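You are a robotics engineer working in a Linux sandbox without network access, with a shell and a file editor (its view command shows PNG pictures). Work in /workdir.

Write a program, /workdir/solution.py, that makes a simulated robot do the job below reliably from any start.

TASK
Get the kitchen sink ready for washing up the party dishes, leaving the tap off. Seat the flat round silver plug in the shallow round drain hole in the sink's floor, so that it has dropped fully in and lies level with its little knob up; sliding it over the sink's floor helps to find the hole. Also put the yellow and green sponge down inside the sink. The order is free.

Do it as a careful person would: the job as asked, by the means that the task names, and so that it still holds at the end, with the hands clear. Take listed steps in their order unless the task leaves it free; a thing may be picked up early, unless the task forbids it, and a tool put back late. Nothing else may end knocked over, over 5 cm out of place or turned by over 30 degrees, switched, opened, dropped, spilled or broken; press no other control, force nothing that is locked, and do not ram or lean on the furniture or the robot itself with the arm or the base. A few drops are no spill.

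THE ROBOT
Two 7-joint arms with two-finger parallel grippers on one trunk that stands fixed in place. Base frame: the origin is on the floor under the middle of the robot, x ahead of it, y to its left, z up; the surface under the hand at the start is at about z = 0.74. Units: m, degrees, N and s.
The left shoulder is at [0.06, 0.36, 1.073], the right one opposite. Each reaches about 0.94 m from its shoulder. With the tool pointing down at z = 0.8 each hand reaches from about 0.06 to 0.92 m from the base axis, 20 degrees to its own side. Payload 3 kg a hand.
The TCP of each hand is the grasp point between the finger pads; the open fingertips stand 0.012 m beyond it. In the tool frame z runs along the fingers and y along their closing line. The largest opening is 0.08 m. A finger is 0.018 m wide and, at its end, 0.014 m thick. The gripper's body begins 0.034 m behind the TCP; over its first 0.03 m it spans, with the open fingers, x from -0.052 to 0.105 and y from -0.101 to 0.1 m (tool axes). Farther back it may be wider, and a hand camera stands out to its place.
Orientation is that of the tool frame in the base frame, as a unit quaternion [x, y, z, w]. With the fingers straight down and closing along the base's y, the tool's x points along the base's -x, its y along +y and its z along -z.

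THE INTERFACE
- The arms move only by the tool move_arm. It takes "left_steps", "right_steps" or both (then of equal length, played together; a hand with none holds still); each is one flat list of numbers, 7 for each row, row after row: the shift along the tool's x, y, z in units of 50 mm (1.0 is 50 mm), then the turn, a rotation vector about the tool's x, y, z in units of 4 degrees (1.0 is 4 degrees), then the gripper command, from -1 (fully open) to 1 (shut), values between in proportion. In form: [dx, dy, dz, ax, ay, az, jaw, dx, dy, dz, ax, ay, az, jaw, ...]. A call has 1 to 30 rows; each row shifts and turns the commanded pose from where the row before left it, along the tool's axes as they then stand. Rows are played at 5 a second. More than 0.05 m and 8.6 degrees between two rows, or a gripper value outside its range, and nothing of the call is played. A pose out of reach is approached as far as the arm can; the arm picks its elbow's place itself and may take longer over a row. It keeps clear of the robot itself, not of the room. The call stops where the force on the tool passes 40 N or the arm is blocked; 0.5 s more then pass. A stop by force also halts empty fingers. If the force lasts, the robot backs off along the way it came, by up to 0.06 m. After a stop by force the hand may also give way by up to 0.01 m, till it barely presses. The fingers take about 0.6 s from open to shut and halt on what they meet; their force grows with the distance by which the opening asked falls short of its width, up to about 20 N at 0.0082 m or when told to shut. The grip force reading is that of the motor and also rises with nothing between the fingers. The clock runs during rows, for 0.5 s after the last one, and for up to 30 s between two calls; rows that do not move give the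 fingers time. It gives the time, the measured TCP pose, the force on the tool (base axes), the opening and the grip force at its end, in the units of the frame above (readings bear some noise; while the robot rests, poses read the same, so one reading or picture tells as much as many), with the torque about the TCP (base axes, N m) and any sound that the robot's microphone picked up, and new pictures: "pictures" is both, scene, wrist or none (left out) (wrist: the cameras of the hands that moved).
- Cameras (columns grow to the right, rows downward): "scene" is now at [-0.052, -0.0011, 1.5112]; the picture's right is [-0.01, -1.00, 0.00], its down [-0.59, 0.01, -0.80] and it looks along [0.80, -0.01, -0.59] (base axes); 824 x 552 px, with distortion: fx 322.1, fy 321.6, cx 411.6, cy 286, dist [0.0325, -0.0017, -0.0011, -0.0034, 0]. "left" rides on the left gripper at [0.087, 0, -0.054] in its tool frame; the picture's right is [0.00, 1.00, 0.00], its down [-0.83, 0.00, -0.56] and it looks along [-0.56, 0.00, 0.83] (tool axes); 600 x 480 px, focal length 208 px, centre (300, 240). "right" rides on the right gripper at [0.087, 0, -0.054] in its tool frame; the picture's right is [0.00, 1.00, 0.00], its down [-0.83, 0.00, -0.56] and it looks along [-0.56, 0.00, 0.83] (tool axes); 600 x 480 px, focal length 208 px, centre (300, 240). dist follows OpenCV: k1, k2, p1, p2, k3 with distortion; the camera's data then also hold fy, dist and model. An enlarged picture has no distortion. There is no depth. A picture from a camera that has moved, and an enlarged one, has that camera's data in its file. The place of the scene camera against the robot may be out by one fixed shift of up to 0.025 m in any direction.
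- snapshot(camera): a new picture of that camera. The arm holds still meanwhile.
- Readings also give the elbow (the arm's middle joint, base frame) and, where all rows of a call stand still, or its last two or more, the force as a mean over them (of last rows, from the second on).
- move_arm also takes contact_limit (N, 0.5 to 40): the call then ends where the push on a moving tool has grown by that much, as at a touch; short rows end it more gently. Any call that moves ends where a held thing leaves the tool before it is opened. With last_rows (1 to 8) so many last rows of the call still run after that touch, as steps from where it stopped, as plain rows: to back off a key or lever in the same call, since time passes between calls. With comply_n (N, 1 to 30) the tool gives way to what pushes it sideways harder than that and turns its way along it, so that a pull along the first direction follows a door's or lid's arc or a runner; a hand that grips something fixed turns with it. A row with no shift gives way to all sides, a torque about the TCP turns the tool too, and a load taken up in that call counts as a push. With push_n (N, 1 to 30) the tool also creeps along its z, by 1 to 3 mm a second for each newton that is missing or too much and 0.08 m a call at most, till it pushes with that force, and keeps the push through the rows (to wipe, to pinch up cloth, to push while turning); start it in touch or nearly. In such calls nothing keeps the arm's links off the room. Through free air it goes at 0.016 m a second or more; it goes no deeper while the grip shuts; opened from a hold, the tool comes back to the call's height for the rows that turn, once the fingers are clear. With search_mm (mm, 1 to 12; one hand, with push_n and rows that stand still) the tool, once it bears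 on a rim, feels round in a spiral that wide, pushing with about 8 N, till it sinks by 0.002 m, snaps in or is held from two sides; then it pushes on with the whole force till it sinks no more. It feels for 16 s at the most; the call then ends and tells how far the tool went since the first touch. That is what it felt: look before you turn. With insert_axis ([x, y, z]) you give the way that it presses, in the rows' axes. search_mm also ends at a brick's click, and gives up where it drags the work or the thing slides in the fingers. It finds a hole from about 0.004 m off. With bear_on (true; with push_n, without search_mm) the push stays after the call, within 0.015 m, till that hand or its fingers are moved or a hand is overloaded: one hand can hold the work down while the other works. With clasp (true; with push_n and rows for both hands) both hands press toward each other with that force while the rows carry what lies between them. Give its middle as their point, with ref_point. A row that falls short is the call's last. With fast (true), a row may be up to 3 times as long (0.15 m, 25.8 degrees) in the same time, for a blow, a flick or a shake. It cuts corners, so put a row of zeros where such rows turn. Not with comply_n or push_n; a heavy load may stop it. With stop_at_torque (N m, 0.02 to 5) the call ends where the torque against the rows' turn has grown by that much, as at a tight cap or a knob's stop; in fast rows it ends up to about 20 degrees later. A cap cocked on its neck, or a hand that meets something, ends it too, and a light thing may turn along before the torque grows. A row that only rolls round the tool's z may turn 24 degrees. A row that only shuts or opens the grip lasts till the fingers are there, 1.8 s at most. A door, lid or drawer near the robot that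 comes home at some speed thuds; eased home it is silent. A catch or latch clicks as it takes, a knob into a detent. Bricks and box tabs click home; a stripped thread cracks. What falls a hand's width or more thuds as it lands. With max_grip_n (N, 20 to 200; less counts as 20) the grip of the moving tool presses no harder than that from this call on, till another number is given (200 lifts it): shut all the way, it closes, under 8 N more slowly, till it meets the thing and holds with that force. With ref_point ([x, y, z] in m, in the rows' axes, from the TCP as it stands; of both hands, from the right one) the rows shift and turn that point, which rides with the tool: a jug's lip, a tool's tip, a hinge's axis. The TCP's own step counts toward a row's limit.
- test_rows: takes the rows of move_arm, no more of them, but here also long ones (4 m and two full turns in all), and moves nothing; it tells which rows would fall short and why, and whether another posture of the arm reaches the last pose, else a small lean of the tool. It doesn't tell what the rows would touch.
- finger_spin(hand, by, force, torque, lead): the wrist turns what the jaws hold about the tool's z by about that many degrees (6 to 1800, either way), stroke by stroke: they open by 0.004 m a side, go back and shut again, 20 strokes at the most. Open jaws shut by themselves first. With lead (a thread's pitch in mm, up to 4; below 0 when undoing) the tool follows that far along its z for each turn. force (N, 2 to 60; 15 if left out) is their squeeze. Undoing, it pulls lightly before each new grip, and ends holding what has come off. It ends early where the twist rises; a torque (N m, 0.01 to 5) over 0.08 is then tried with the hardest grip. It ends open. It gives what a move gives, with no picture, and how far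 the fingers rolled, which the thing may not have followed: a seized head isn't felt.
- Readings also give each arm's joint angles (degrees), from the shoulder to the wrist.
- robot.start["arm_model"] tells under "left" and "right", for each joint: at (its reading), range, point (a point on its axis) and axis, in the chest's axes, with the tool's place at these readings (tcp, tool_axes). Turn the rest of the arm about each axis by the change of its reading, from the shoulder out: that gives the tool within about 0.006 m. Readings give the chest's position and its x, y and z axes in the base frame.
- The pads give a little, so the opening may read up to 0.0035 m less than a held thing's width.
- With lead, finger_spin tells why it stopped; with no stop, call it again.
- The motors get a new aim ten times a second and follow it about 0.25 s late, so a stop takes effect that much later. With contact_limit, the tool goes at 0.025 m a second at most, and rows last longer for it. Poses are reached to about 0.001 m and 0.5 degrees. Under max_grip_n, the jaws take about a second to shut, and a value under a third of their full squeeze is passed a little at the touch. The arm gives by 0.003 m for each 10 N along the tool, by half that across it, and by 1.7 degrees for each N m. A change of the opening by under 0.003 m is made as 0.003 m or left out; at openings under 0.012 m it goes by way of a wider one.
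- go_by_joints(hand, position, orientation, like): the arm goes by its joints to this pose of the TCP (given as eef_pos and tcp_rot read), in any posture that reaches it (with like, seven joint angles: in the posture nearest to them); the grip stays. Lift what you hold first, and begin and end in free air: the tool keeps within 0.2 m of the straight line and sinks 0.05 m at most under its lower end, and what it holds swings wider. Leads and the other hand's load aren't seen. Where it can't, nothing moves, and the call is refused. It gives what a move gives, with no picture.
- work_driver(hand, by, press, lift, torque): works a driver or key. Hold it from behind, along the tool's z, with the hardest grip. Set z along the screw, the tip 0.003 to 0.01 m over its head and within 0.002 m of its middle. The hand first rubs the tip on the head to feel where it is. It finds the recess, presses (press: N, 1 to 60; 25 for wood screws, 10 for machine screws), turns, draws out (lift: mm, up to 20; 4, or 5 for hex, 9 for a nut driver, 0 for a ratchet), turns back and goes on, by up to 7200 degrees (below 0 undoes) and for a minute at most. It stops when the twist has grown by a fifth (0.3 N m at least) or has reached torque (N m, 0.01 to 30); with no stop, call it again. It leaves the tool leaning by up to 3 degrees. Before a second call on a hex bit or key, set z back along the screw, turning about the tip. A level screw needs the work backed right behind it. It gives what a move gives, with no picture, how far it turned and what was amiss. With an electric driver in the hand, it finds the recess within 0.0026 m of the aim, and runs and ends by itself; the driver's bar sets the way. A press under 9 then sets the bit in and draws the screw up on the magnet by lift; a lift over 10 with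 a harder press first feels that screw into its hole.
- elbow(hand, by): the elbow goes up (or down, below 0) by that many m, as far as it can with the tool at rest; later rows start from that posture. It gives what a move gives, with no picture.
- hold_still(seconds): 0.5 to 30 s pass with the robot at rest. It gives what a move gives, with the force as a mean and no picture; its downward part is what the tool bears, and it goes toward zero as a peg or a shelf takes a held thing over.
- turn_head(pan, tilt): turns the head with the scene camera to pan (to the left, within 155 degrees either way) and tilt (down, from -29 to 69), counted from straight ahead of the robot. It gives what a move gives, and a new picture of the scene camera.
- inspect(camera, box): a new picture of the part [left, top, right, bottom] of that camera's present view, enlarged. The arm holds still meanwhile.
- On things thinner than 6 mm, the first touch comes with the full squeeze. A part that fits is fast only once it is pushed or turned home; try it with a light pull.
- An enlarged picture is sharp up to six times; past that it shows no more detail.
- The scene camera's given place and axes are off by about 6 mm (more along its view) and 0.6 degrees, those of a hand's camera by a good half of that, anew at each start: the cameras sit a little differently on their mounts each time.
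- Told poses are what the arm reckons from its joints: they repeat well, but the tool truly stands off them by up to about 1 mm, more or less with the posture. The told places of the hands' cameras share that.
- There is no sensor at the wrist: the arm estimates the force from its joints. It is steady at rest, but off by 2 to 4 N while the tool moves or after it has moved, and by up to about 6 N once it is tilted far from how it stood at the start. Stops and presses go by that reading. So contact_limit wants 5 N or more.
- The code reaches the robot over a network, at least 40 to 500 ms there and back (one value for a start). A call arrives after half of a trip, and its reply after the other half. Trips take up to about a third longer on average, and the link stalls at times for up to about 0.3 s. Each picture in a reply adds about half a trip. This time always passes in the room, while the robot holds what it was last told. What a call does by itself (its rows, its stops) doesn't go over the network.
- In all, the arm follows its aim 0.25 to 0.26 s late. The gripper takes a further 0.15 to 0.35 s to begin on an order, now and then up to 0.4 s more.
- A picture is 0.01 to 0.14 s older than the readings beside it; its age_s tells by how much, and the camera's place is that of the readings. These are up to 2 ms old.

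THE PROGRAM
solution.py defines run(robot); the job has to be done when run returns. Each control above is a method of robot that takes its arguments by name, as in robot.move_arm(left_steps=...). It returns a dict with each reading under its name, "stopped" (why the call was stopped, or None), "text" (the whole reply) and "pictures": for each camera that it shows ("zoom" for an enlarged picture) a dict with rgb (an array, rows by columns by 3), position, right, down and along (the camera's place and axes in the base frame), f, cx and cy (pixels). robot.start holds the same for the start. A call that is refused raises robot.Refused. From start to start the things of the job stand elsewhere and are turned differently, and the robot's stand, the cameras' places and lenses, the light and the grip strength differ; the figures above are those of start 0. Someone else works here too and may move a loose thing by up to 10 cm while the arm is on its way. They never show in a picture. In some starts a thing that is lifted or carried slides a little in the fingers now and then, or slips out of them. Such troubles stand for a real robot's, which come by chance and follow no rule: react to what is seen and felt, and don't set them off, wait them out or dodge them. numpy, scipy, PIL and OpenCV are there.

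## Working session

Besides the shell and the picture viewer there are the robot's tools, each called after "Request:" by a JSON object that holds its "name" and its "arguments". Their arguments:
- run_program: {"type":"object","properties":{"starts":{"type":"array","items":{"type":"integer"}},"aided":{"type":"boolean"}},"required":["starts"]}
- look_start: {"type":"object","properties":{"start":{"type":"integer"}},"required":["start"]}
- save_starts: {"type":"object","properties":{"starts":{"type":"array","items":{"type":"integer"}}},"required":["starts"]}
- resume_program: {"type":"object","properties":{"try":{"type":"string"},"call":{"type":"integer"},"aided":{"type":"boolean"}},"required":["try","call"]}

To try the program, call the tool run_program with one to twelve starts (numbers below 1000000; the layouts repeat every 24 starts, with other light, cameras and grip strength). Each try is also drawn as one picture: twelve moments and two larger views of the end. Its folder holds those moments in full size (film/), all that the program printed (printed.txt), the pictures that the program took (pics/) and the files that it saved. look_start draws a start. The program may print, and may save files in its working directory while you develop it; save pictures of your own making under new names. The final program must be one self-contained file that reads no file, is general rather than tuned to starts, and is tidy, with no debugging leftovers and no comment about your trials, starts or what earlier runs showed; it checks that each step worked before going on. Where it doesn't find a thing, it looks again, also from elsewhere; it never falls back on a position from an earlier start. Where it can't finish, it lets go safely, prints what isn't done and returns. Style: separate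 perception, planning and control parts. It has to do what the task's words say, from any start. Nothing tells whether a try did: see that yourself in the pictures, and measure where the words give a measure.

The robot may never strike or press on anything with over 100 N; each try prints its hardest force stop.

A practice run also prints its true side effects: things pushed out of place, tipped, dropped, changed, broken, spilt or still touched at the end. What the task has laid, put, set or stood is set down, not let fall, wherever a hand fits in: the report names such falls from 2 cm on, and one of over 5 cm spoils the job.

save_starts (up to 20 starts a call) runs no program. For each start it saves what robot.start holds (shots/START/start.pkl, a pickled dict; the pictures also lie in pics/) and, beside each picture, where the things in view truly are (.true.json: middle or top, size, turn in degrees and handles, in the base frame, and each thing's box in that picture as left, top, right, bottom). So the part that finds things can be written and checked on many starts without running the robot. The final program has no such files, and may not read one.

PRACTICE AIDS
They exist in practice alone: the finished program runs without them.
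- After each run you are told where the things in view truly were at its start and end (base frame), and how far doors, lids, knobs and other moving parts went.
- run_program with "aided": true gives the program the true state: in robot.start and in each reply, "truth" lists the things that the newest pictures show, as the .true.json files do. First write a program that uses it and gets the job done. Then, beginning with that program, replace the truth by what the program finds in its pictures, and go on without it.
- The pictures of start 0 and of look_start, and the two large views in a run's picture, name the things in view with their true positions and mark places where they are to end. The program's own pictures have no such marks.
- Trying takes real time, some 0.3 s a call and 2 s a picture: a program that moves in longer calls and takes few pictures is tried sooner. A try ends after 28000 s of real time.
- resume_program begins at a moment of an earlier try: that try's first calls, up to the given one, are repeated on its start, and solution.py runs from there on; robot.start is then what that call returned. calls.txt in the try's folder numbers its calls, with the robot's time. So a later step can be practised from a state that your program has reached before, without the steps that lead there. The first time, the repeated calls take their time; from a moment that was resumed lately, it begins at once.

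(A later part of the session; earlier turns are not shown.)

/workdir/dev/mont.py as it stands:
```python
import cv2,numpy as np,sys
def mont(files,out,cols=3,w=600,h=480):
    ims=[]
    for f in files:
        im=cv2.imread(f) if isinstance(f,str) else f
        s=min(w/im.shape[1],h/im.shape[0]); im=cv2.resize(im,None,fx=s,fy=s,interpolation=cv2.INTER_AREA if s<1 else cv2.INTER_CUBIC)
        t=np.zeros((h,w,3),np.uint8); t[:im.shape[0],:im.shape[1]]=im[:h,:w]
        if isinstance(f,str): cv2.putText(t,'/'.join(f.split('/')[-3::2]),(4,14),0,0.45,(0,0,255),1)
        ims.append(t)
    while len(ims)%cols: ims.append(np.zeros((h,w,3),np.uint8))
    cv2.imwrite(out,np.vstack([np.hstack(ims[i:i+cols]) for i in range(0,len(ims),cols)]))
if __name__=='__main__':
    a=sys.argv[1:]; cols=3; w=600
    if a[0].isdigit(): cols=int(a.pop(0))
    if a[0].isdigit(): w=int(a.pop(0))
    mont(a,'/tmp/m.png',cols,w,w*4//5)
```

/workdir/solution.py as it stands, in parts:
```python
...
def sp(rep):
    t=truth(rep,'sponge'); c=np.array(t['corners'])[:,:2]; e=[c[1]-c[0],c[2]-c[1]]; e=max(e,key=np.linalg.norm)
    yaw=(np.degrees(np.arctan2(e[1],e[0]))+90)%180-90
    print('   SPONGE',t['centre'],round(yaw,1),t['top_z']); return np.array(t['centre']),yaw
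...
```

```bash
cd /workdir; sed -E 's/ \[[-0-9., ]*\] F/ F/' runs/*_start6/printed.txt | cut -c1-130 | head -44; P=$(ls -d runs/*_start6)/pics; python3 dev/mont.py 3 560 $P/*_zoom.png $(ls $P/*_right.png | sed -n '8p;21p;26p;27p')
```

```text
   SPONGE [0.575, -0.008, 0.926] 83.0 0.942
 go [0.36 0.42 1.27] t 3.3 [0.36, 0.4201, 1.2701] F [0.5, 1.1, -0.7] w 0.08 0.0 
 go [ 0.575 -0.008  1.05 ] t 6.7 [0.5745, -0.0075, 1.051] F [1.1, -0.6, -1.2] w 0.08 0.1 
grip 1 t 8.9 [0.5745, -0.0076, 1.0499] F [1.1, -0.1, -0.6] w 0.0 25.4 
 go [ 0.575 -0.008  0.965] t 10.3 [0.5753, -0.0079, 0.9654] F [0.7, 0.9, 0.1] w 0.0 25.7 
   SPONGE [0.575, -0.008, 0.926] 83.0 0.942
 go [ 0.575 -0.008  0.965] t 11.4 [0.5754, -0.0081, 0.9654] F [0.7, 0.3, 0.6] w 0.0 26.2 
 go [ 0.575 -0.008  0.93 ] t 13.6 [0.5753, -0.0079, 0.9536] F [2.0, 1.0, 2.4] w 0.0 25.8 stopped in row 7 (right hand): the force 
   SPONGE [0.575, -0.008, 0.926] 83.0 0.942
 go [ 0.5753 -0.0079  0.9506] t 14.7 [0.5753, -0.0078, 0.9521] F [0.8, 1.0, 4.7] w 0.0 25.3 
 go [ 0.6253 -0.0079  0.9506] t 16.9 [0.6236, -0.0069, 0.9519] F [-4.4, -0.6, 4.7] w 0.0 26.1 
   SPONGE [0.621, -0.007, 0.926] 83.0 0.944
 go [ 0.6253 -0.0079  0.9906] t 18.2 [0.6241, -0.0075, 0.9896] F [1.0, 0.7, -0.3] w 0.0 26.2 
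   SPONGE [0.622, -0.007, 0.926] 83.0 0.942
 go [ 0.622 -0.007  0.965] t 19.3 [0.6211, -0.0065, 0.9637] F [1.8, 0.6, -0.2] w 0.0 25.6 
 go [ 0.622 -0.007  0.93 ] t 21.3 [0.6216, -0.007, 0.9537] F [2.7, 0.1, 2.7] w 0.0 26.0 stopped in row 6 (right hand): the force o
   SPONGE [0.622, -0.007, 0.926] 83.0 0.942
 go [ 0.6216 -0.007   0.9467] t 22.5 [0.6217, -0.0064, 0.9497] F [0.3, -1.7, 8.6] w 0.0 26.1 
 go [0.6216 0.043  0.9467] t 24.7 [0.6223, 0.0409, 0.9493] F [0.8, -4.7, 7.2] w 0.0 25.2 
   SPONGE [0.623, 0.038, 0.926] 82.4 0.945
 go [0.6216 0.043  0.9867] t 26.1 [0.6213, 0.0424, 0.9866] F [0.5, -0.3, 0.0] w 0.0 25.7 
   SPONGE [0.622, 0.04, 0.926] 82.3 0.942
grip -1 t 27.9 [0.6213, 0.0426, 0.9866] F [0.5, -0.3, -0.1] w 0.08 0.0 
 go [0.622 0.04  1.   ] t 31.0 [0.6216, 0.0395, 0.9991] F [1.6, 0.0, -0.3] w 0.08 0.1 
 go [0.622 0.04  0.97 ] t 33.1 [0.6211, 0.0398, 0.9694] F [1.0, 1.2, 2.4] w 0.08 0.0 
 go [0.622 0.04  0.946] t 34.9 [0.6216, 0.0395, 0.9455] F [1.4, 0.7, 1.9] w 0.08 0.0 
   SPONGE [0.622, 0.04, 0.926] 82.3 0.942
grip 1 t 39.0 [0.6214, 0.0406, 0.949] F [-1.2, -0.5, 7.5] w 0.0034 33.1 
   SPONGE [0.624, 0.04, 0.928] 81.1 0.95
 go [0.622 0.04  0.966] t 41.0 [0.6218, 0.0394, 0.965] F [0.9, -1.0, -0.3] w 0.0028 33.0 
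   SPONGE [0.629, 0.036, 0.938] 70.9 0.961
 go [0.622 0.04  0.936] t 43.1 [0.6217, 0.0396, 0.9558] F [0.9, -0.7, 1.6] w 0.0028 32.9 stopped in row 6 (right hand): the force 
   SPONGE [0.629, 0.036, 0.93] 70.4 0.952
grip -1 t 45.1 [0.6217, 0.0394, 0.9554] F [1.2, -0.5, 1.9] w 0.08 0.0 
 go [0.622 0.04  0.97 ] t 46.1 [0.6226, 0.0405, 0.9689] F [1.3, -1.1, -0.1] w 0.08 0.0 
   SPONGE [0.629, 0.036, 0.926] 77.1 0.942
 go [0.629 0.036 0.97 ] t 47.2 [0.629, 0.0363, 0.969] F [1.1, -0.6, -0.3] w 0.08 0.1 
 go [0.629 0.036 0.928] t 49.8 [0.6289, 0.0361, 0.9267] F [1.2, -0.6, 2.1] w 0.08 0.1 
   SPONGE [0.629, 0.036, 0.926] 77.1 0.942
grip 0.0 t 51.6 [0.6291, 0.036, 0.9268] F [1.2, -0.6, 2.1] w 0.0418 6.4 
   SPONGE [0.629, 0.036, 0.927] 76.8 0.944
 go [0.629 0.036 0.948] t 53.5 [0.6291, 0.0358, 0.9473] F [2.1, -0.2, 0.0] w 0.0418 7.1 
   SPONGE [0.629, 0.036, 0.947] 76.6 0.964
 go [0.629 0.036 0.918] t 56.4 [0.6286, 0.0366, 0.9261] F [1.2, 0.5, 2.2] w 0.0418 6.3 stopped in row 10 (right hand): the force o
```

View /tmp/m.png

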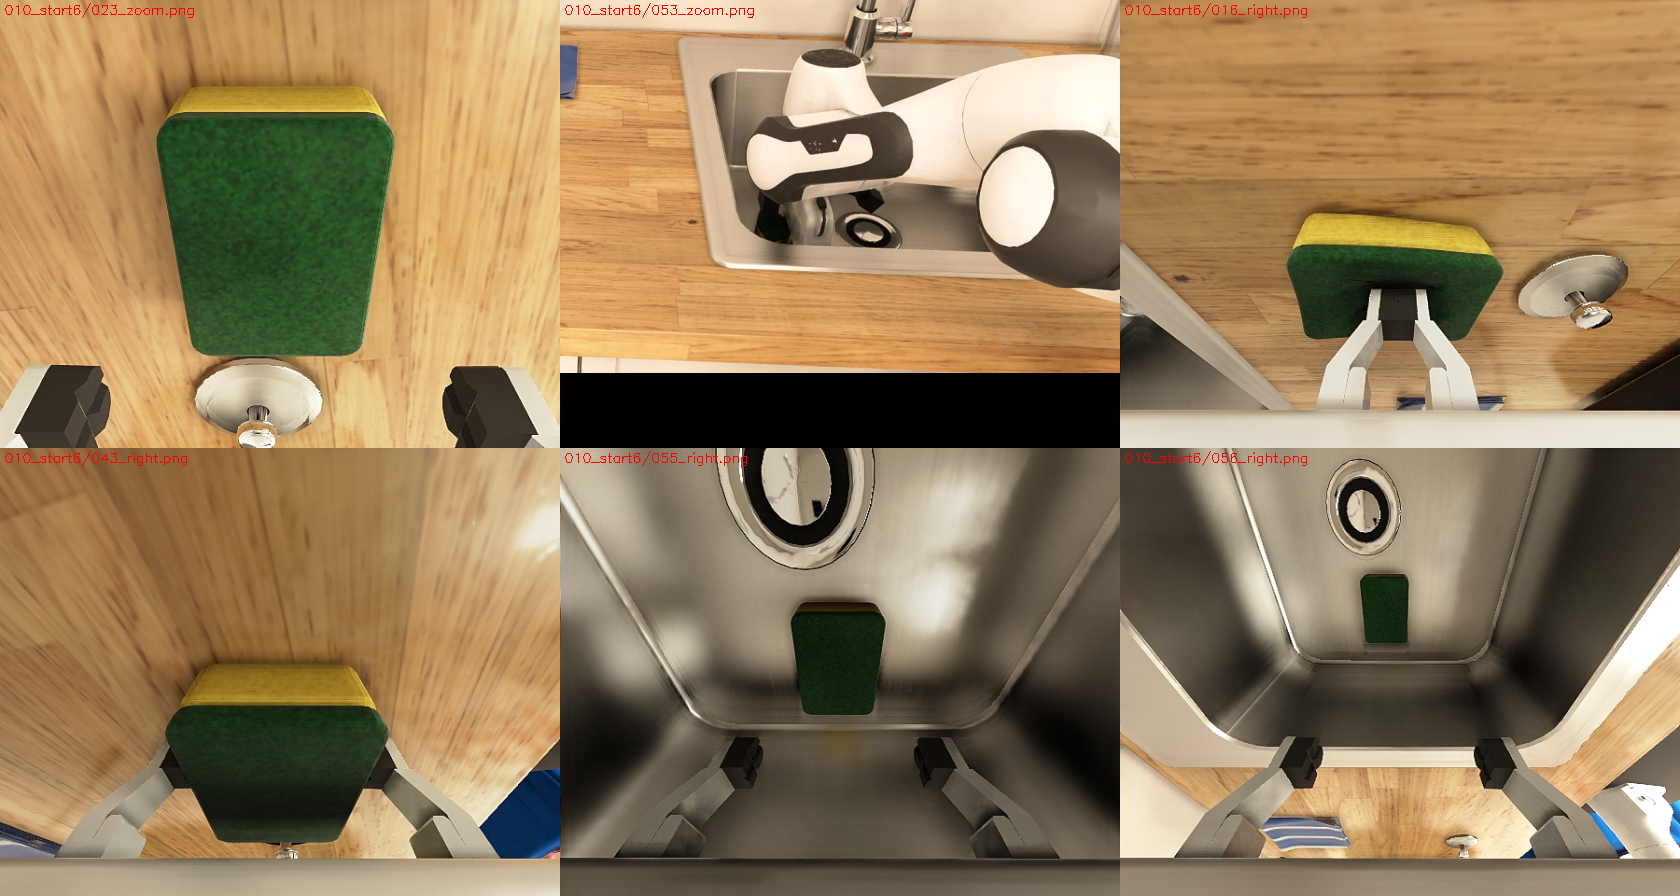

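```bash
cd /workdir; ls; ls dev runs; cat dev/base.py; cat dev/col.py; cat dev/mont.py; cat tab.py
```

```text
dev
pics
runs
shots
solution.py
start0
tab.py
dev:
base.py
col.py
mont.py

runs:
003_start1
004_start1
004_start2
005_start5
006_start13
007_start13
008_start13
009_start18
010_start6
import numpy as np, cv2, pickle
from scipy.spatial.transform import Rotation as Rot
DOWN=np.diag([-1.,1.,-1.])
def down(yaw,tilt=0): return Rot.from_euler('z',yaw,degrees=True).as_matrix()@Rot.from_euler('y',-tilt,degrees=True).as_matrix()@DOWN
class H:
    def __init__(s,robot): s.r=robot; s.last=robot.start; s.jaw={h:(-1 if robot.start[h+'_gripper_width']>0.07 else 1) for h in('left','right')}; s.aim={h:s.pose(h) for h in('left','right')}
    def pose(s,h): return np.array(s.last[h+'_eef_pos']),Rot.from_quat(s.last[h+'_tcp_rot']).as_matrix()
    def show(s,h,tag=''):
        l=s.last; print(tag,'t',l['time'],l[h+'_eef_pos'],l[h+'_tcp_rot'],'F',l[h+'_force'],'w',l[h+'_gripper_width'],l[h+'_finger_force'],(l['stopped'] or '')[:70])
    def rows(s,h,p,R,step=0.03,ang=7):
        p0,R0=s.aim[h]; p=np.array(p,float); R=R0 if R is None else R
        rv=Rot.from_matrix(R0.T@R).as_rotvec()
        n=int(max(1,np.ceil(np.linalg.norm(p-p0)/step),np.ceil(np.degrees(np.linalg.norm(rv))/ang)))
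        out=[]
        for i in range(n):
            Ri=R0@Rot.from_rotvec(rv*i/n).as_matrix()
            out.append(list(Ri.T@(p-p0)/n/0.05)+list(np.degrees(rv)/n/4)+[s.jaw[h]])
        return out
    def go(s,h,p,R=None,step=0.03,tag='',**k):
        rows=s.rows(h,p,R,step)
        for i in range(0,len(rows),30):
            s.last=s.r.move_arm(**{h+'_steps':[float(x) for r in rows[i:i+30] for x in r]},**k)
            if s.last['stopped']: break
        s.aim[h]=s.pose(h) if s.last['stopped'] else (np.array(p,float),s.aim[h][1] if R is None else R)
        s.show(h,tag+' go %s'%np.round(p,4)); return s.last
    def still(s,h,n=1,tag='',**k):
        s.last=s.r.move_arm(**{h+'_steps':[0,0,0,0,0,0,s.jaw[h]]*n},**k); s.show(h,tag)
        if 'push_n' in k: s.aim[h]=s.pose(h)
        return s.last
    def grip(s,h,j,**k): s.jaw[h]=j; return s.still(h,1,'grip %s'%j,**k)
def proj(c,P):
    d=np.array(P)-c['position']; z=d@c['along']; return np.array([c['cx']+c['f']*(d@c['right'])/z,c['cy']+c['f']*(d@c['down'])/z])
def truth(rep,name):
    for t in rep['truth']:
        if t['name']==name: return t

def zoom(robot,h,P,half):
    c=robot.snapshot(camera=h)['pictures'][h]
    u,v=proj(c,P); z=(np.array(P)-c['position'])@c['along']; r=half*c['f']/z
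    return robot.inspect(camera=h,box=[int(u-r),int(v-r),int(u+r),int(v+r)])
def pl(rep):
    t=truth(rep,'plug'); print('   PLUG',t and (t['centre'],t['tilt'],t['foot_top_z'],t['handles'],t['size']))
    return t
def extra(rep):
    print('   TEXT',[l for l in rep['text'].split('\n') if not l.startswith(('left_','right_','chest','head','time','right joints','left joints'))])
def tool(az,tilt,spin):
    return Rot.from_euler('zyz',[spin,-tilt,az],degrees=True).as_matrix()@DOWN
import pickle,json,cv2,numpy as np,glob,os
def project(c,P):
    d=P-c['position']; z=d@c['along']; x=d@c['right']/z; y=d@c['down']/z
    if 'dist' in c:
        k1,k2,p1,p2,k3=c['dist']; r=x*x+y*y; g=1+k1*r+k2*r*r+k3*r**3
        x,y=x*g+2*p1*x*y+p2*(r+2*x*x), y*g+p1*(r+2*y*y)+2*p2*x*y
    return c['cx']+c['f']*x, c['cy']+c.get('fy',c['f'])*y
def samp(c,P,r=1):
    u,v=project(c,np.array(P,float)); u=int(round(u)); v=int(round(v))
    if not(r<=u<c['rgb'].shape[1]-r and r<=v<c['rgb'].shape[0]-r): return None
    return c['rgb'][v-r:v+r+1,u-r:u+r+1].reshape(-1,3).astype(float).mean(0)
def hs(p):
    if p is None: return '     -     '
    h=cv2.cvtColor(np.float32([[p/255]]),cv2.COLOR_RGB2HSV)[0,0]; return '%3d/%.2f/%3d'%(h[0],h[1],h[2]*255)
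outs=[]
for i in sorted(map(int,os.listdir('shots'))):
    s=pickle.load(open(f'shots/{i}/start.pkl','rb'))
    T={}
    for c in ['scene','left','right']:
        for t in json.load(open(f'shots/{i}/pics/000_{c}.true.json'))['things']: T[t['name']]=t
    p=np.array(T['plug']['centre']); sp=np.array(T['sponge']['centre']); k=np.array(T['sink bowl inside']['top']); a=np.radians(T['sink bowl inside']['yaw']+90)
    U=np.array([np.cos(a),np.sin(a),0]); V=np.array([-U[1],U[0],0]); k[2]=0.91
    for cn in ('scene','left'):
        c=s['pictures'][cn]
        print(i,cn[0],'wood',hs(samp(c,k-0.27*U+0.35*V,3)),'plug',hs(samp(c,p+[0,0.02,-0.008])),hs(samp(c,p+[0,-0.02,-0.008])),'green',hs(samp(c,sp+[0,0,0.016])),'rim',hs(samp(c,k+0.24*V)),'wall',hs(samp(c,k+0.3*U+0.4*V+[0,0,0.05],2)),'max',c['rgb'].max(), 'cam',np.round(c['f']),end=' | ' if cn=='scene' else '\n')
    c=s['pictures']['scene']
    u,v=np.meshgrid(np.arange(0.4,-0.4,-0.004),np.arange(0.95,-0.55,-0.004),indexing='ij')
    X,Y=project(c,k+u[...,None]*U+v[...,None]*V)
    outs.append(cv2.remap(c['rgb'],X.astype('f4'),Y.astype('f4'),cv2.INTER_LINEAR)[...,::-1])
cv2.imwrite('/tmp/m.png',np.vstack([np.hstack(outs[i:i+4]) for i in range(0,28,4)]))
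import cv2,numpy as np,sys
def mont(files,out,cols=3,w=600,h=480):
    ims=[]
    for f in files:
        im=cv2.imread(f) if isinstance(f,str) else f
        s=min(w/im.shape[1],h/im.shape[0]); im=cv2.resize(im,None,fx=s,fy=s,interpolation=cv2.INTER_AREA if s<1 else cv2.INTER_CUBIC)
        t=np.zeros((h,w,3),np.uint8); t[:im.shape[0],:im.shape[1]]=im[:h,:w]
        if isinstance(f,str): cv2.putText(t,'/'.join(f.split('/')[-3::2]),(4,14),0,0.45,(0,0,255),1)
        ims.append(t)
    while len(ims)%cols: ims.append(np.zeros((h,w,3),np.uint8))
    cv2.imwrite(out,np.vstack([np.hstack(ims[i:i+cols]) for i in range(0,len(ims),cols)]))
if __name__=='__main__':
    a=sys.argv[1:]; cols=3; w=600
    if a[0].isdigit(): cols=int(a.pop(0))
    if a[0].isdigit(): w=int(a.pop(0))
    mont(a,'/tmp/m.png',cols,w,w*4//5)
import pickle,json,sys
for i in map(int,sys.argv[1:]):
    s=pickle.load(open(f'shots/{i}/start.pkl','rb'))
    T={}
    for c in ['scene','left','right']:
        for t in json.load(open(f'shots/{i}/pics/000_{c}.true.json'))['things']: T[t['name']]=t
    print(i,'L',s['left_eef_pos'],'R',s['right_eef_pos'],s['head pan, tilt'],s['chest position'])
    for n in ['plug','kitchen sink plug hole','sponge','sink bowl inside','tap spout']:
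        t=T.get(n)
        if t: print('   ',n,{k:v for k,v in t.items() if k not in('name','box','moves','axis','tilt')})
    print('    others',[n for n in T if n not in ['plug','kitchen sink plug hole','sponge','sink bowl inside','tap spout']])
```

```bash
cd /workdir; cat solution.py; python3 tab.py 0 1 7 | head -80; cat shots/0/pics/000_scene.true.json | head -c 5000
```

```text
import numpy as np, cv2, pickle
from scipy.spatial.transform import Rotation as Rot
DOWN=np.diag([-1.,1.,-1.])
def down(yaw,tilt=0): return Rot.from_euler('z',yaw,degrees=True).as_matrix()@Rot.from_euler('y',-tilt,degrees=True).as_matrix()@DOWN
class H:
    def __init__(s,robot): s.r=robot; s.last=robot.start; s.jaw={h:(-1 if robot.start[h+'_gripper_width']>0.07 else 1) for h in('left','right')}; s.aim={h:s.pose(h) for h in('left','right')}
    def pose(s,h): return np.array(s.last[h+'_eef_pos']),Rot.from_quat(s.last[h+'_tcp_rot']).as_matrix()
    def show(s,h,tag=''):
        l=s.last; print(tag,'t',l['time'],l[h+'_eef_pos'],l[h+'_tcp_rot'],'F',l[h+'_force'],'w',l[h+'_gripper_width'],l[h+'_finger_force'],(l['stopped'] or '')[:70])
    def rows(s,h,p,R,step=0.03,ang=7):
        p0,R0=s.aim[h]; p=np.array(p,float); R=R0 if R is None else R
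        rv=Rot.from_matrix(R0.T@R).as_rotvec()
        n=int(max(1,np.ceil(np.linalg.norm(p-p0)/step),np.ceil(np.degrees(np.linalg.norm(rv))/ang)))
        out=[]
        for i in range(n):
            Ri=R0@Rot.from_rotvec(rv*i/n).as_matrix()
            out.append(list(Ri.T@(p-p0)/n/0.05)+list(np.degrees(rv)/n/4)+[s.jaw[h]])
        return out
    def go(s,h,p,R=None,step=0.03,tag='',**k):
        rows=s.rows(h,p,R,step)
        for i in range(0,len(rows),30):
            s.last=s.r.move_arm(**{h+'_steps':[float(x) for r in rows[i:i+30] for x in r]},**k)
            if s.last['stopped']: break
        s.aim[h]=s.pose(h) if s.last['stopped'] else (np.array(p,float),s.aim[h][1] if R is None else R)
        s.show(h,tag+' go %s'%np.round(p,4)); return s.last
    def still(s,h,n=1,tag='',**k):
        s.last=s.r.move_arm(**{h+'_steps':[0,0,0,0,0,0,s.jaw[h]]*n},**k); s.show(h,tag)
        if 'push_n' in k: s.aim[h]=s.pose(h)
        return s.last
    def grip(s,h,j,**k): s.jaw[h]=j; return s.still(h,1,'grip %s'%j,**k)
def proj(c,P):
    d=np.array(P)-c['position']; z=d@c['along']; return np.array([c['cx']+c['f']*(d@c['right'])/z,c['cy']+c['f']*(d@c['down'])/z])
def truth(rep,name):
    for t in rep['truth']:
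        if t['name']==name: return t

def zoom(robot,h,P,half):
    c=robot.snapshot(camera=h)['pictures'][h]
    u,v=proj(c,P); z=(np.array(P)-c['position'])@c['along']; r=half*c['f']/z
    return robot.inspect(camera=h,box=[int(u-r),int(v-r),int(u+r),int(v+r)])
def pl(rep):
    t=truth(rep,'plug'); print('   PLUG',t and (t['centre'],t['tilt'],t['foot_top_z'],t['handles'],t['size']))
    return t
def extra(rep):
    print('   TEXT',[l for l in rep['text'].split('\n') if not l.startswith(('left_','right_','chest','head','time','right joints','left joints'))])
def tool(az,tilt,spin):
    return Rot.from_euler('zyz',[spin,-tilt,az],degrees=True).as_matrix()@DOWN
def sp(rep):
    t=truth(rep,'sponge'); c=np.array(t['corners'])[:,:2]; e=[c[1]-c[0],c[2]-c[1]]; e=max(e,key=np.linalg.norm)
    yaw=(np.degrees(np.arctan2(e[1],e[0]))+90)%180-90
    print('   SPONGE',t['centre'],round(yaw,1),t['top_z']); return np.array(t['centre']),yaw
def run(robot):
    h=H(robot); P,yaw=sp(robot.start); drain=np.array(truth(robot.start,'kitchen sink plug hole')['top'])
    h.go('left',[0.36,0.42,1.27],down(0))
    h.go('right',[P[0],P[1],1.05],down(0),pictures='wrist'); h.grip('right',1)
    h.go('right',[P[0],P[1],0.965],down(0),pictures='wrist'); P,yaw=sp(h.last)
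    for press,d in [(0.003,[0.05,0,0]),(0.007,[0,0.05,0])]:
        h.go('right',[P[0],P[1],0.965],down(0))
        h.go('right',[P[0],P[1],0.93],down(0),step=0.003,contact_limit=5,pictures='wrist'); sp(h.last)
        p=h.pose('right')[0]-[0,0,press]
        h.go('right',p,down(0))
        h.go('right',p+d,down(0),step=0.008,pictures='wrist'); sp(h.last)
        h.go('right',p+d+[0,0,0.04],down(0),pictures='wrist'); P,yaw=sp(h.last)
    h.grip('right',-1)
    h.go('right',[P[0],P[1],1.0],down(yaw)); zoom(robot,'right',P,0.08)
    for z,j in [(0.946,1),(0.928,0.0),(0.928,1)]:
        h.go('right',[P[0],P[1],0.97],down(yaw))
        h.go('right',[P[0],P[1],z],down(yaw),step=0.005,contact_limit=6,pictures='wrist'); sp(h.last)
        h.grip('right',j,pictures='wrist'); sp(h.last)
        h.go('right',[P[0],P[1],z+0.02],down(yaw),step=0.005,pictures='wrist'); sp(h.last)
        if j==1 and z<0.93: break
        h.go('right',[P[0],P[1],z-0.01],down(yaw),step=0.003,contact_limit=5,pictures='wrist'); sp(h.last)
        h.grip('right',-1)
        h.go('right',[P[0],P[1],0.97],down(yaw),pictures='wrist'); P,yaw=sp(h.last)
    h.go('right',[P[0],P[1],0.965],down(yaw))
    h.go('right',[0.80,drain[1]+0.115,0.965],down(90))
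    h.go('right',[0.80,drain[1]+0.115,0.785],down(90),pictures='both'); sp(h.last)
    h.go('right',[0.80,drain[1]+0.115,0.745],down(90),step=0.003,contact_limit=5,pictures='both'); sp(h.last)
    zoom(robot,'scene',[0.7,drain[1]+0.1,0.92],0.22)
    h.grip('right',-1)
    h.go('right',[0.80,drain[1]+0.115,0.85],down(90),pictures='wrist'); sp(h.last)
    h.go('right',[0.78,drain[1]+0.115,1.0],down(90),pictures='wrist'); sp(h.last)
0 L [0.6523, 0.2027, 1.1327] R [0.6153, -0.2984, 1.1774] [-0.5, 36.5] [-0.0001, -0.0001, 1.0732]
    plug {'centre': [0.815, 0.141, 0.923], 'size': [0.068, 0.068, 0.027], 'yaw': 96.0, 'foot_top_z': [0.91, 0.937], 'handles': [[0.815, 0.141, 0.932]]}
    kitchen sink plug hole {'top': [0.823, -0.29, 0.74], 'size': [0.024, 0.024], 'yaw': -90.0}
    sponge {'centre': [0.682, 0.1, 0.926], 'corners': [[0.645, 0.139, 0.939], [0.632, 0.08, 0.913], [0.719, 0.061, 0.913], [0.732, 0.12, 0.913]], 'top_z': 0.942}
    sink bowl inside {'top': [0.793, -0.29, 0.74], 'size': [0.436, 0.346], 'yaw': -90.0}
    tap spout {'centre': [0.989, -0.357, 1.182], 'handles': [[0.933, -0.455, 1.146]], 'pivot': [1.028, -0.29, 1.002], 'now': 60.0, 'shut_open': [0.0, 60.0]}
    others ['induction plate heat dial', 'saucepan', 'saucepan lid', 'dish cloth', 'induction plate', 'top left drawer']
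1 L [0.5272, 0.0552, 1.1876] R [0.5932, -0.3645, 1.2074] [5.6, 38.8] [0.0001, 0.0002, 1.0731]
    plug {'centre': [0.597, 0.01, 0.923], 'size': [0.068, 0.068, 0.027], 'yaw': -18.0, 'foot_top_z': [0.91, 0.937], 'handles': [[0.597, 0.01, 0.932]]}
    kitchen sink plug hole {'top': [0.823, -0.39, 0.74], 'size': [0.024, 0.024], 'yaw': -90.0}
    sponge {'centre': [0.693, 0.14, 0.926], 'corners': [[0.701, 0.193, 0.927], [0.641, 0.127, 0.939], [0.685, 0.087, 0.913], [0.745, 0.153, 0.913]], 'top_z': 0.942}
    sink bowl inside {'top': [0.793, -0.39, 0.74], 'size': [0.436, 0.346], 'yaw': -90.0}
    tap spout {'centre': [0.989, -0.457, 1.182], 'handles': [[0.933, -0.555, 1.146]], 'pivot': [1.028, -0.39, 1.002], 'now': 60.0, 'shut_open': [0.0, 60.0]}
    others ['induction plate heat dial']
7 L [0.3454, 0.4926, 1.1235] R [0.478, 0.0832, 1.1985] [13.8, 41.3] [-0.0002, -0.0002, 1.0731]
    plug {'centre': [0.458, 0.489, 0.923], 'size': [0.068, 0.068, 0.027], 'yaw': -148.0, 'foot_top_z': [0.91, 0.937], 'handles': [[0.458, 0.489, 0.932]]}
    kitchen sink plug hole {'top': [0.822, 0.342, 0.74], 'size': [0.024, 0.024], 'yaw': -45.0}
    sponge {'centre': [0.3, 0.499, 0.926], 'corners': [[0.251, 0.522, 0.913], [0.26, 0.463, 0.927], [0.349, 0.476, 0.939], [0.34, 0.535, 0.913]], 'top_z': 0.942}
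    sink bowl inside {'top': [0.801, 0.32, 0.74], 'size': [0.436, 0.346], 'yaw': -45.0}
    others ['induction plate heat dial', 'saucepan', 'dish cloth', 'saucepan lid', 'top left drawer']
{"time_s": 0.0, "things": [{"name": "plug", "centre": [0.815, 0.141, 0.923], "size": [0.068, 0.068, 0.027], "yaw": 96.0, "tilt": 0, "foot_top_z": [0.91, 0.937], "handles": [[0.815, 0.141, 0.932]], "box": [352, 267, 373, 281]}, {"name": "kitchen sink plug hole", "top": [0.823, -0.29, 0.74], "size": [0.024, 0.024], "yaw": -90.0}, {"name": "sponge", "centre": [0.682, 0.1, 0.926], "corners": [[0.645, 0.139, 0.939], [0.632, 0.08, 0.913], [0.719, 0.061, 0.913], [0.732, 0.12, 0.913]], "top_z": 0.942, "box": [355, 282, 386, 312]}, {"name": "sink bowl inside", "top": [0.793, -0.29, 0.74], "size": [0.436, 0.346], "yaw": -90.0}, {"name": "induction plate heat dial", "centre": [0.577, 0.46, 0.947], "handles": [[0.578, 0.46, 0.947]], "moves": "turns", "axis": [-0.98, 0.0, 0.22], "pivot": [0.587, 0.46, 0.944], "now": 210.0, "shut_open": [210.0, 0.0], "box": [218, 308, 234, 324]}, {"name": "saucepan", "centre": [0.701, 0.498, 1.024], "size": [0.344, 0.178, 0.097], "yaw": -150.0, "tilt": 0, "foot_top_z": [0.975, 1.072], "handles": [[0.606, 0.444, 1.06]], "box": [180, 227, 256, 285]}, {"name": "saucepan lid", "centre": [0.773, 0.54, 1.09], "size": [0.18, 0.18, 0.058], "yaw": -150.0, "tilt": 0, "foot_top_z": [1.061, 1.12], "handles": [[0.773, 0.54, 1.113]], "box": [175, 217, 250, 254]}, {"name": "dish cloth", "centre": [0.958, 0.21, 0.913], "corners": [[1.033, 0.283, 0.911], [0.882, 0.287, 0.911], [0.885, 0.136, 0.911], [1.034, 0.134, 0.911]], "top_z": 0.925, "own_corners": [[0.882, 0.287, 0.911], [0.881, 0.28, 0.913], [0.885, 0.281, 0.914], [0.889, 0.284, 0.916]], "lies_open": 0.27, "box": [322, 241,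 372, 265]}, {"name": "tap spout", "centre": [0.989, -0.357, 1.182], "handles": [[0.933, -0.455, 1.146]], "moves": "turns", "axis": [0.0, 0.0, 1.0], "pivot": [1.028, -0.29, 1.002], "now": 60.0, "shut_open": [0.0, 60.0], "box": [483, 151, 509, 225]}, {"name": "induction plate", "centre": [0.753, 0.54, 0.942], "size": [0.29, 0.34, 0.065], "yaw": -90.0, "tilt": 0, "foot_top_z": [0.91, 0.975], "box": [135, 241, 292, 323]}, {"name": "top left drawer", "centre": [0.725, 0.403, 0.778], "handles": [[0.48, 0.403, 0.796]], "moves": "slides", "axis": [-1.0, 0.0, 0.0], "now": 0.0, "shut_open": [0.0, 0.475], "box": [141, 364, 365, 390]}]}
```

```bash
cd /workdir; cat > dev/lay.py <<'E'
import pickle,json,sys,numpy as np
for i in range(24):
    s=pickle.load(open(f'shots/{i}/start.pkl','rb'))
    T={}
    for c in ['scene','left','right']:
        for t in json.load(open(f'shots/{i}/pics/000_{c}.true.json'))['things']: T[t['name']]=t
    p=np.array(T['plug']['centre']); sp=np.array(T['sponge']['centre']); k=np.array(T['sink bowl inside']['top']); a=np.radians(T['sink bowl inside']['yaw']+90)
    U=np.array([np.cos(a),np.sin(a),0]); V=np.array([-U[1],U[0],0])
    c=np.array(T['sponge']['corners'])[:,:2]; e=[c[1]-c[0],c[2]-c[1]]; e=max(e,key=np.linalg.norm); yaw=(np.degrees(np.arctan2(e[1],e[0]))+90)%180-90
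    def r(p): return 'rL %.2f rR %.2f'%(np.hypot(p[0]-0.06,p[1]-0.36),np.hypot(p[0]-0.06,p[1]+0.36))
    print(i,'sink',k[:2],int(np.degrees(a)),'plug',p[:2],'uv %.2f %.2f'%((p-k)@U,(p-k)@V),r(p),'| sponge',sp[:2],'%4d'%yaw,'uv %.2f %.2f'%((sp-k)@U,(sp-k)@V),r(sp),'d %.2f'%np.linalg.norm((p-sp)[:2]))
E
python3 dev/lay.py; python3 dev/col.py >/dev/null
```

```text
0 sink [ 0.793 -0.29 ] 0 plug [0.815 0.141] uv 0.02 0.43 rL 0.79 rR 0.91 | sponge [0.682 0.1  ]  -12 uv -0.11 0.39 rL 0.67 rR 0.77 d 0.14
1 sink [ 0.793 -0.39 ] 0 plug [0.597 0.01 ] uv -0.20 0.40 rL 0.64 rR 0.65 | sponge [0.693 0.14 ]   47 uv -0.10 0.53 rL 0.67 rR 0.81 d 0.16
2 sink [ 0.793 -0.34 ] 0 plug [ 0.522 -0.03 ] uv -0.27 0.31 rL 0.60 rR 0.57 | sponge [0.581 0.155]  -23 uv -0.21 0.49 rL 0.56 rR 0.73 d 0.19
3 sink [ 0.793 -0.39 ] 0 plug [ 0.63  -0.008] uv -0.16 0.38 rL 0.68 rR 0.67 | sponge [ 0.77  -0.077]   60 uv -0.02 0.31 rL 0.83 rR 0.76 d 0.16
4 sink [ 0.793 -0.29 ] 0 plug [0.822 0.079] uv 0.03 0.37 rL 0.81 rR 0.88 | sponge [0.767 0.3  ]   27 uv -0.03 0.59 rL 0.71 rR 0.97 d 0.23
5 sink [ 0.793 -0.34 ] 0 plug [0.659 0.056] uv -0.13 0.40 rL 0.67 rR 0.73 | sponge [0.692 0.245]  -86 uv -0.10 0.58 rL 0.64 rR 0.87 d 0.19
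6 sink [ 0.793 -0.39 ] 0 plug [0.649 0.158] uv -0.14 0.55 rL 0.62 rR 0.78 | sponge [ 0.575 -0.008]   82 uv -0.22 0.38 rL 0.63 rR 0.62 d 0.18
7 sink [0.801 0.32 ] 45 plug [0.458 0.489] uv -0.12 0.36 rL 0.42 rR 0.94 | sponge [0.3   0.499]    8 uv -0.23 0.48 rL 0.28 rR 0.89 d 0.16
8 sink [ 0.793 -0.39 ] 0 plug [0.784 0.097] uv -0.01 0.49 rL 0.77 rR 0.86 | sponge [0.614 0.119]  -74 uv -0.18 0.51 rL 0.60 rR 0.73 d 0.17
9 sink [ 0.793 -0.29 ] 0 plug [0.835 0.157] uv 0.04 0.45 rL 0.80 rR 0.93 | sponge [0.551 0.288]  -40 uv -0.24 0.58 rL 0.50 rR 0.81 d 0.31
10 sink [ 0.793 -0.34 ] 0 plug [0.677 0.239] uv -0.12 0.58 rL 0.63 rR 0.86 | sponge [0.566 0.185]   65 uv -0.23 0.53 rL 0.54 rR 0.74 d 0.12
11 sink [ 0.793 -0.29 ] 0 plug [0.729 0.037] uv -0.06 0.33 rL 0.74 rR 0.78 | sponge [0.553 0.229]   82 uv -0.24 0.52 rL 0.51 rR 0.77 d 0.26
12 sink [ 0.793 -0.34 ] 0 plug [0.566 0.134] uv -0.23 0.47 rL 0.55 rR 0.71 | sponge [0.751 0.128]  -45 uv -0.04 0.47 rL 0.73 rR 0.85 d 0.19
13 sink [ 0.793 -0.34 ] 0 plug [0.695 0.055] uv -0.10 0.40 rL 0.70 rR 0.76 | sponge [0.54  0.155]  -80 uv -0.25 0.49 rL 0.52 rR 0.70 d 0.18
14 sink [ 0.793 -0.29 ] 0 plug [0.656 0.048] uv -0.14 0.34 rL 0.67 rR 0.72 | sponge [0.763 0.124]  -84 uv -0.03 0.41 rL 0.74 rR 0.85 d 0.13
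15 sink [ 0.793 -0.34 ] 0 plug [0.588 0.079] uv -0.21 0.42 rL 0.60 rR 0.69 | sponge [0.638 0.222]   48 uv -0.16 0.56 rL 0.59 rR 0.82 d 0.15
16 sink [ 0.793 -0.39 ] 0 plug [ 0.762 -0.011] uv -0.03 0.38 rL 0.79 rR 0.78 | sponge [ 0.558 -0.04 ]  -32 uv -0.23 0.35 rL 0.64 rR 0.59 d 0.21
17 sink [ 0.793 -0.34 ] 0 plug [0.758 0.111] uv -0.04 0.45 rL 0.74 rR 0.84 | sponge [0.61 0.13]  -12 uv -0.18 0.47 rL 0.60 rR 0.74 d 0.15
18 sink [ 0.793 -0.39 ] 0 plug [ 0.931 -0.047] uv 0.14 0.34 rL 0.96 rR 0.93 | sponge [0.778 0.208]  -66 uv -0.02 0.60 rL 0.73 rR 0.92 d 0.30
19 sink [ 0.793 -0.39 ] 0 plug [0.657 0.135] uv -0.14 0.53 rL 0.64 rR 0.78 | sponge [ 0.681 -0.059]  -13 uv -0.11 0.33 rL 0.75 rR 0.69 d 0.20
20 sink [ 0.793 -0.39 ] 0 plug [ 0.612 -0.006] uv -0.18 0.38 rL 0.66 rR 0.66 | sponge [0.709 0.13 ]  -23 uv -0.08 0.52 rL 0.69 rR 0.81 d 0.17
21 sink [ 0.793 -0.39 ] 0 plug [0.622 0.021] uv -0.17 0.41 rL 0.66 rR 0.68 | sponge [0.83  0.201]   66 uv 0.04 0.59 rL 0.79 rR 0.95 d 0.28
22 sink [ 0.793 -0.34 ] 0 plug [ 0.645 -0.021] uv -0.15 0.32 rL 0.70 rR 0.68 | sponge [0.689 0.239]  -40 uv -0.10 0.58 rL 0.64 rR 0.87 d 0.26
23 sink [ 0.793 -0.34 ] 0 plug [ 0.824 -0.034] uv 0.03 0.31 rL 0.86 rR 0.83 | sponge [0.523 0.042]    1 uv -0.27 0.38 rL 0.56 rR 0.61 d 0.31
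```

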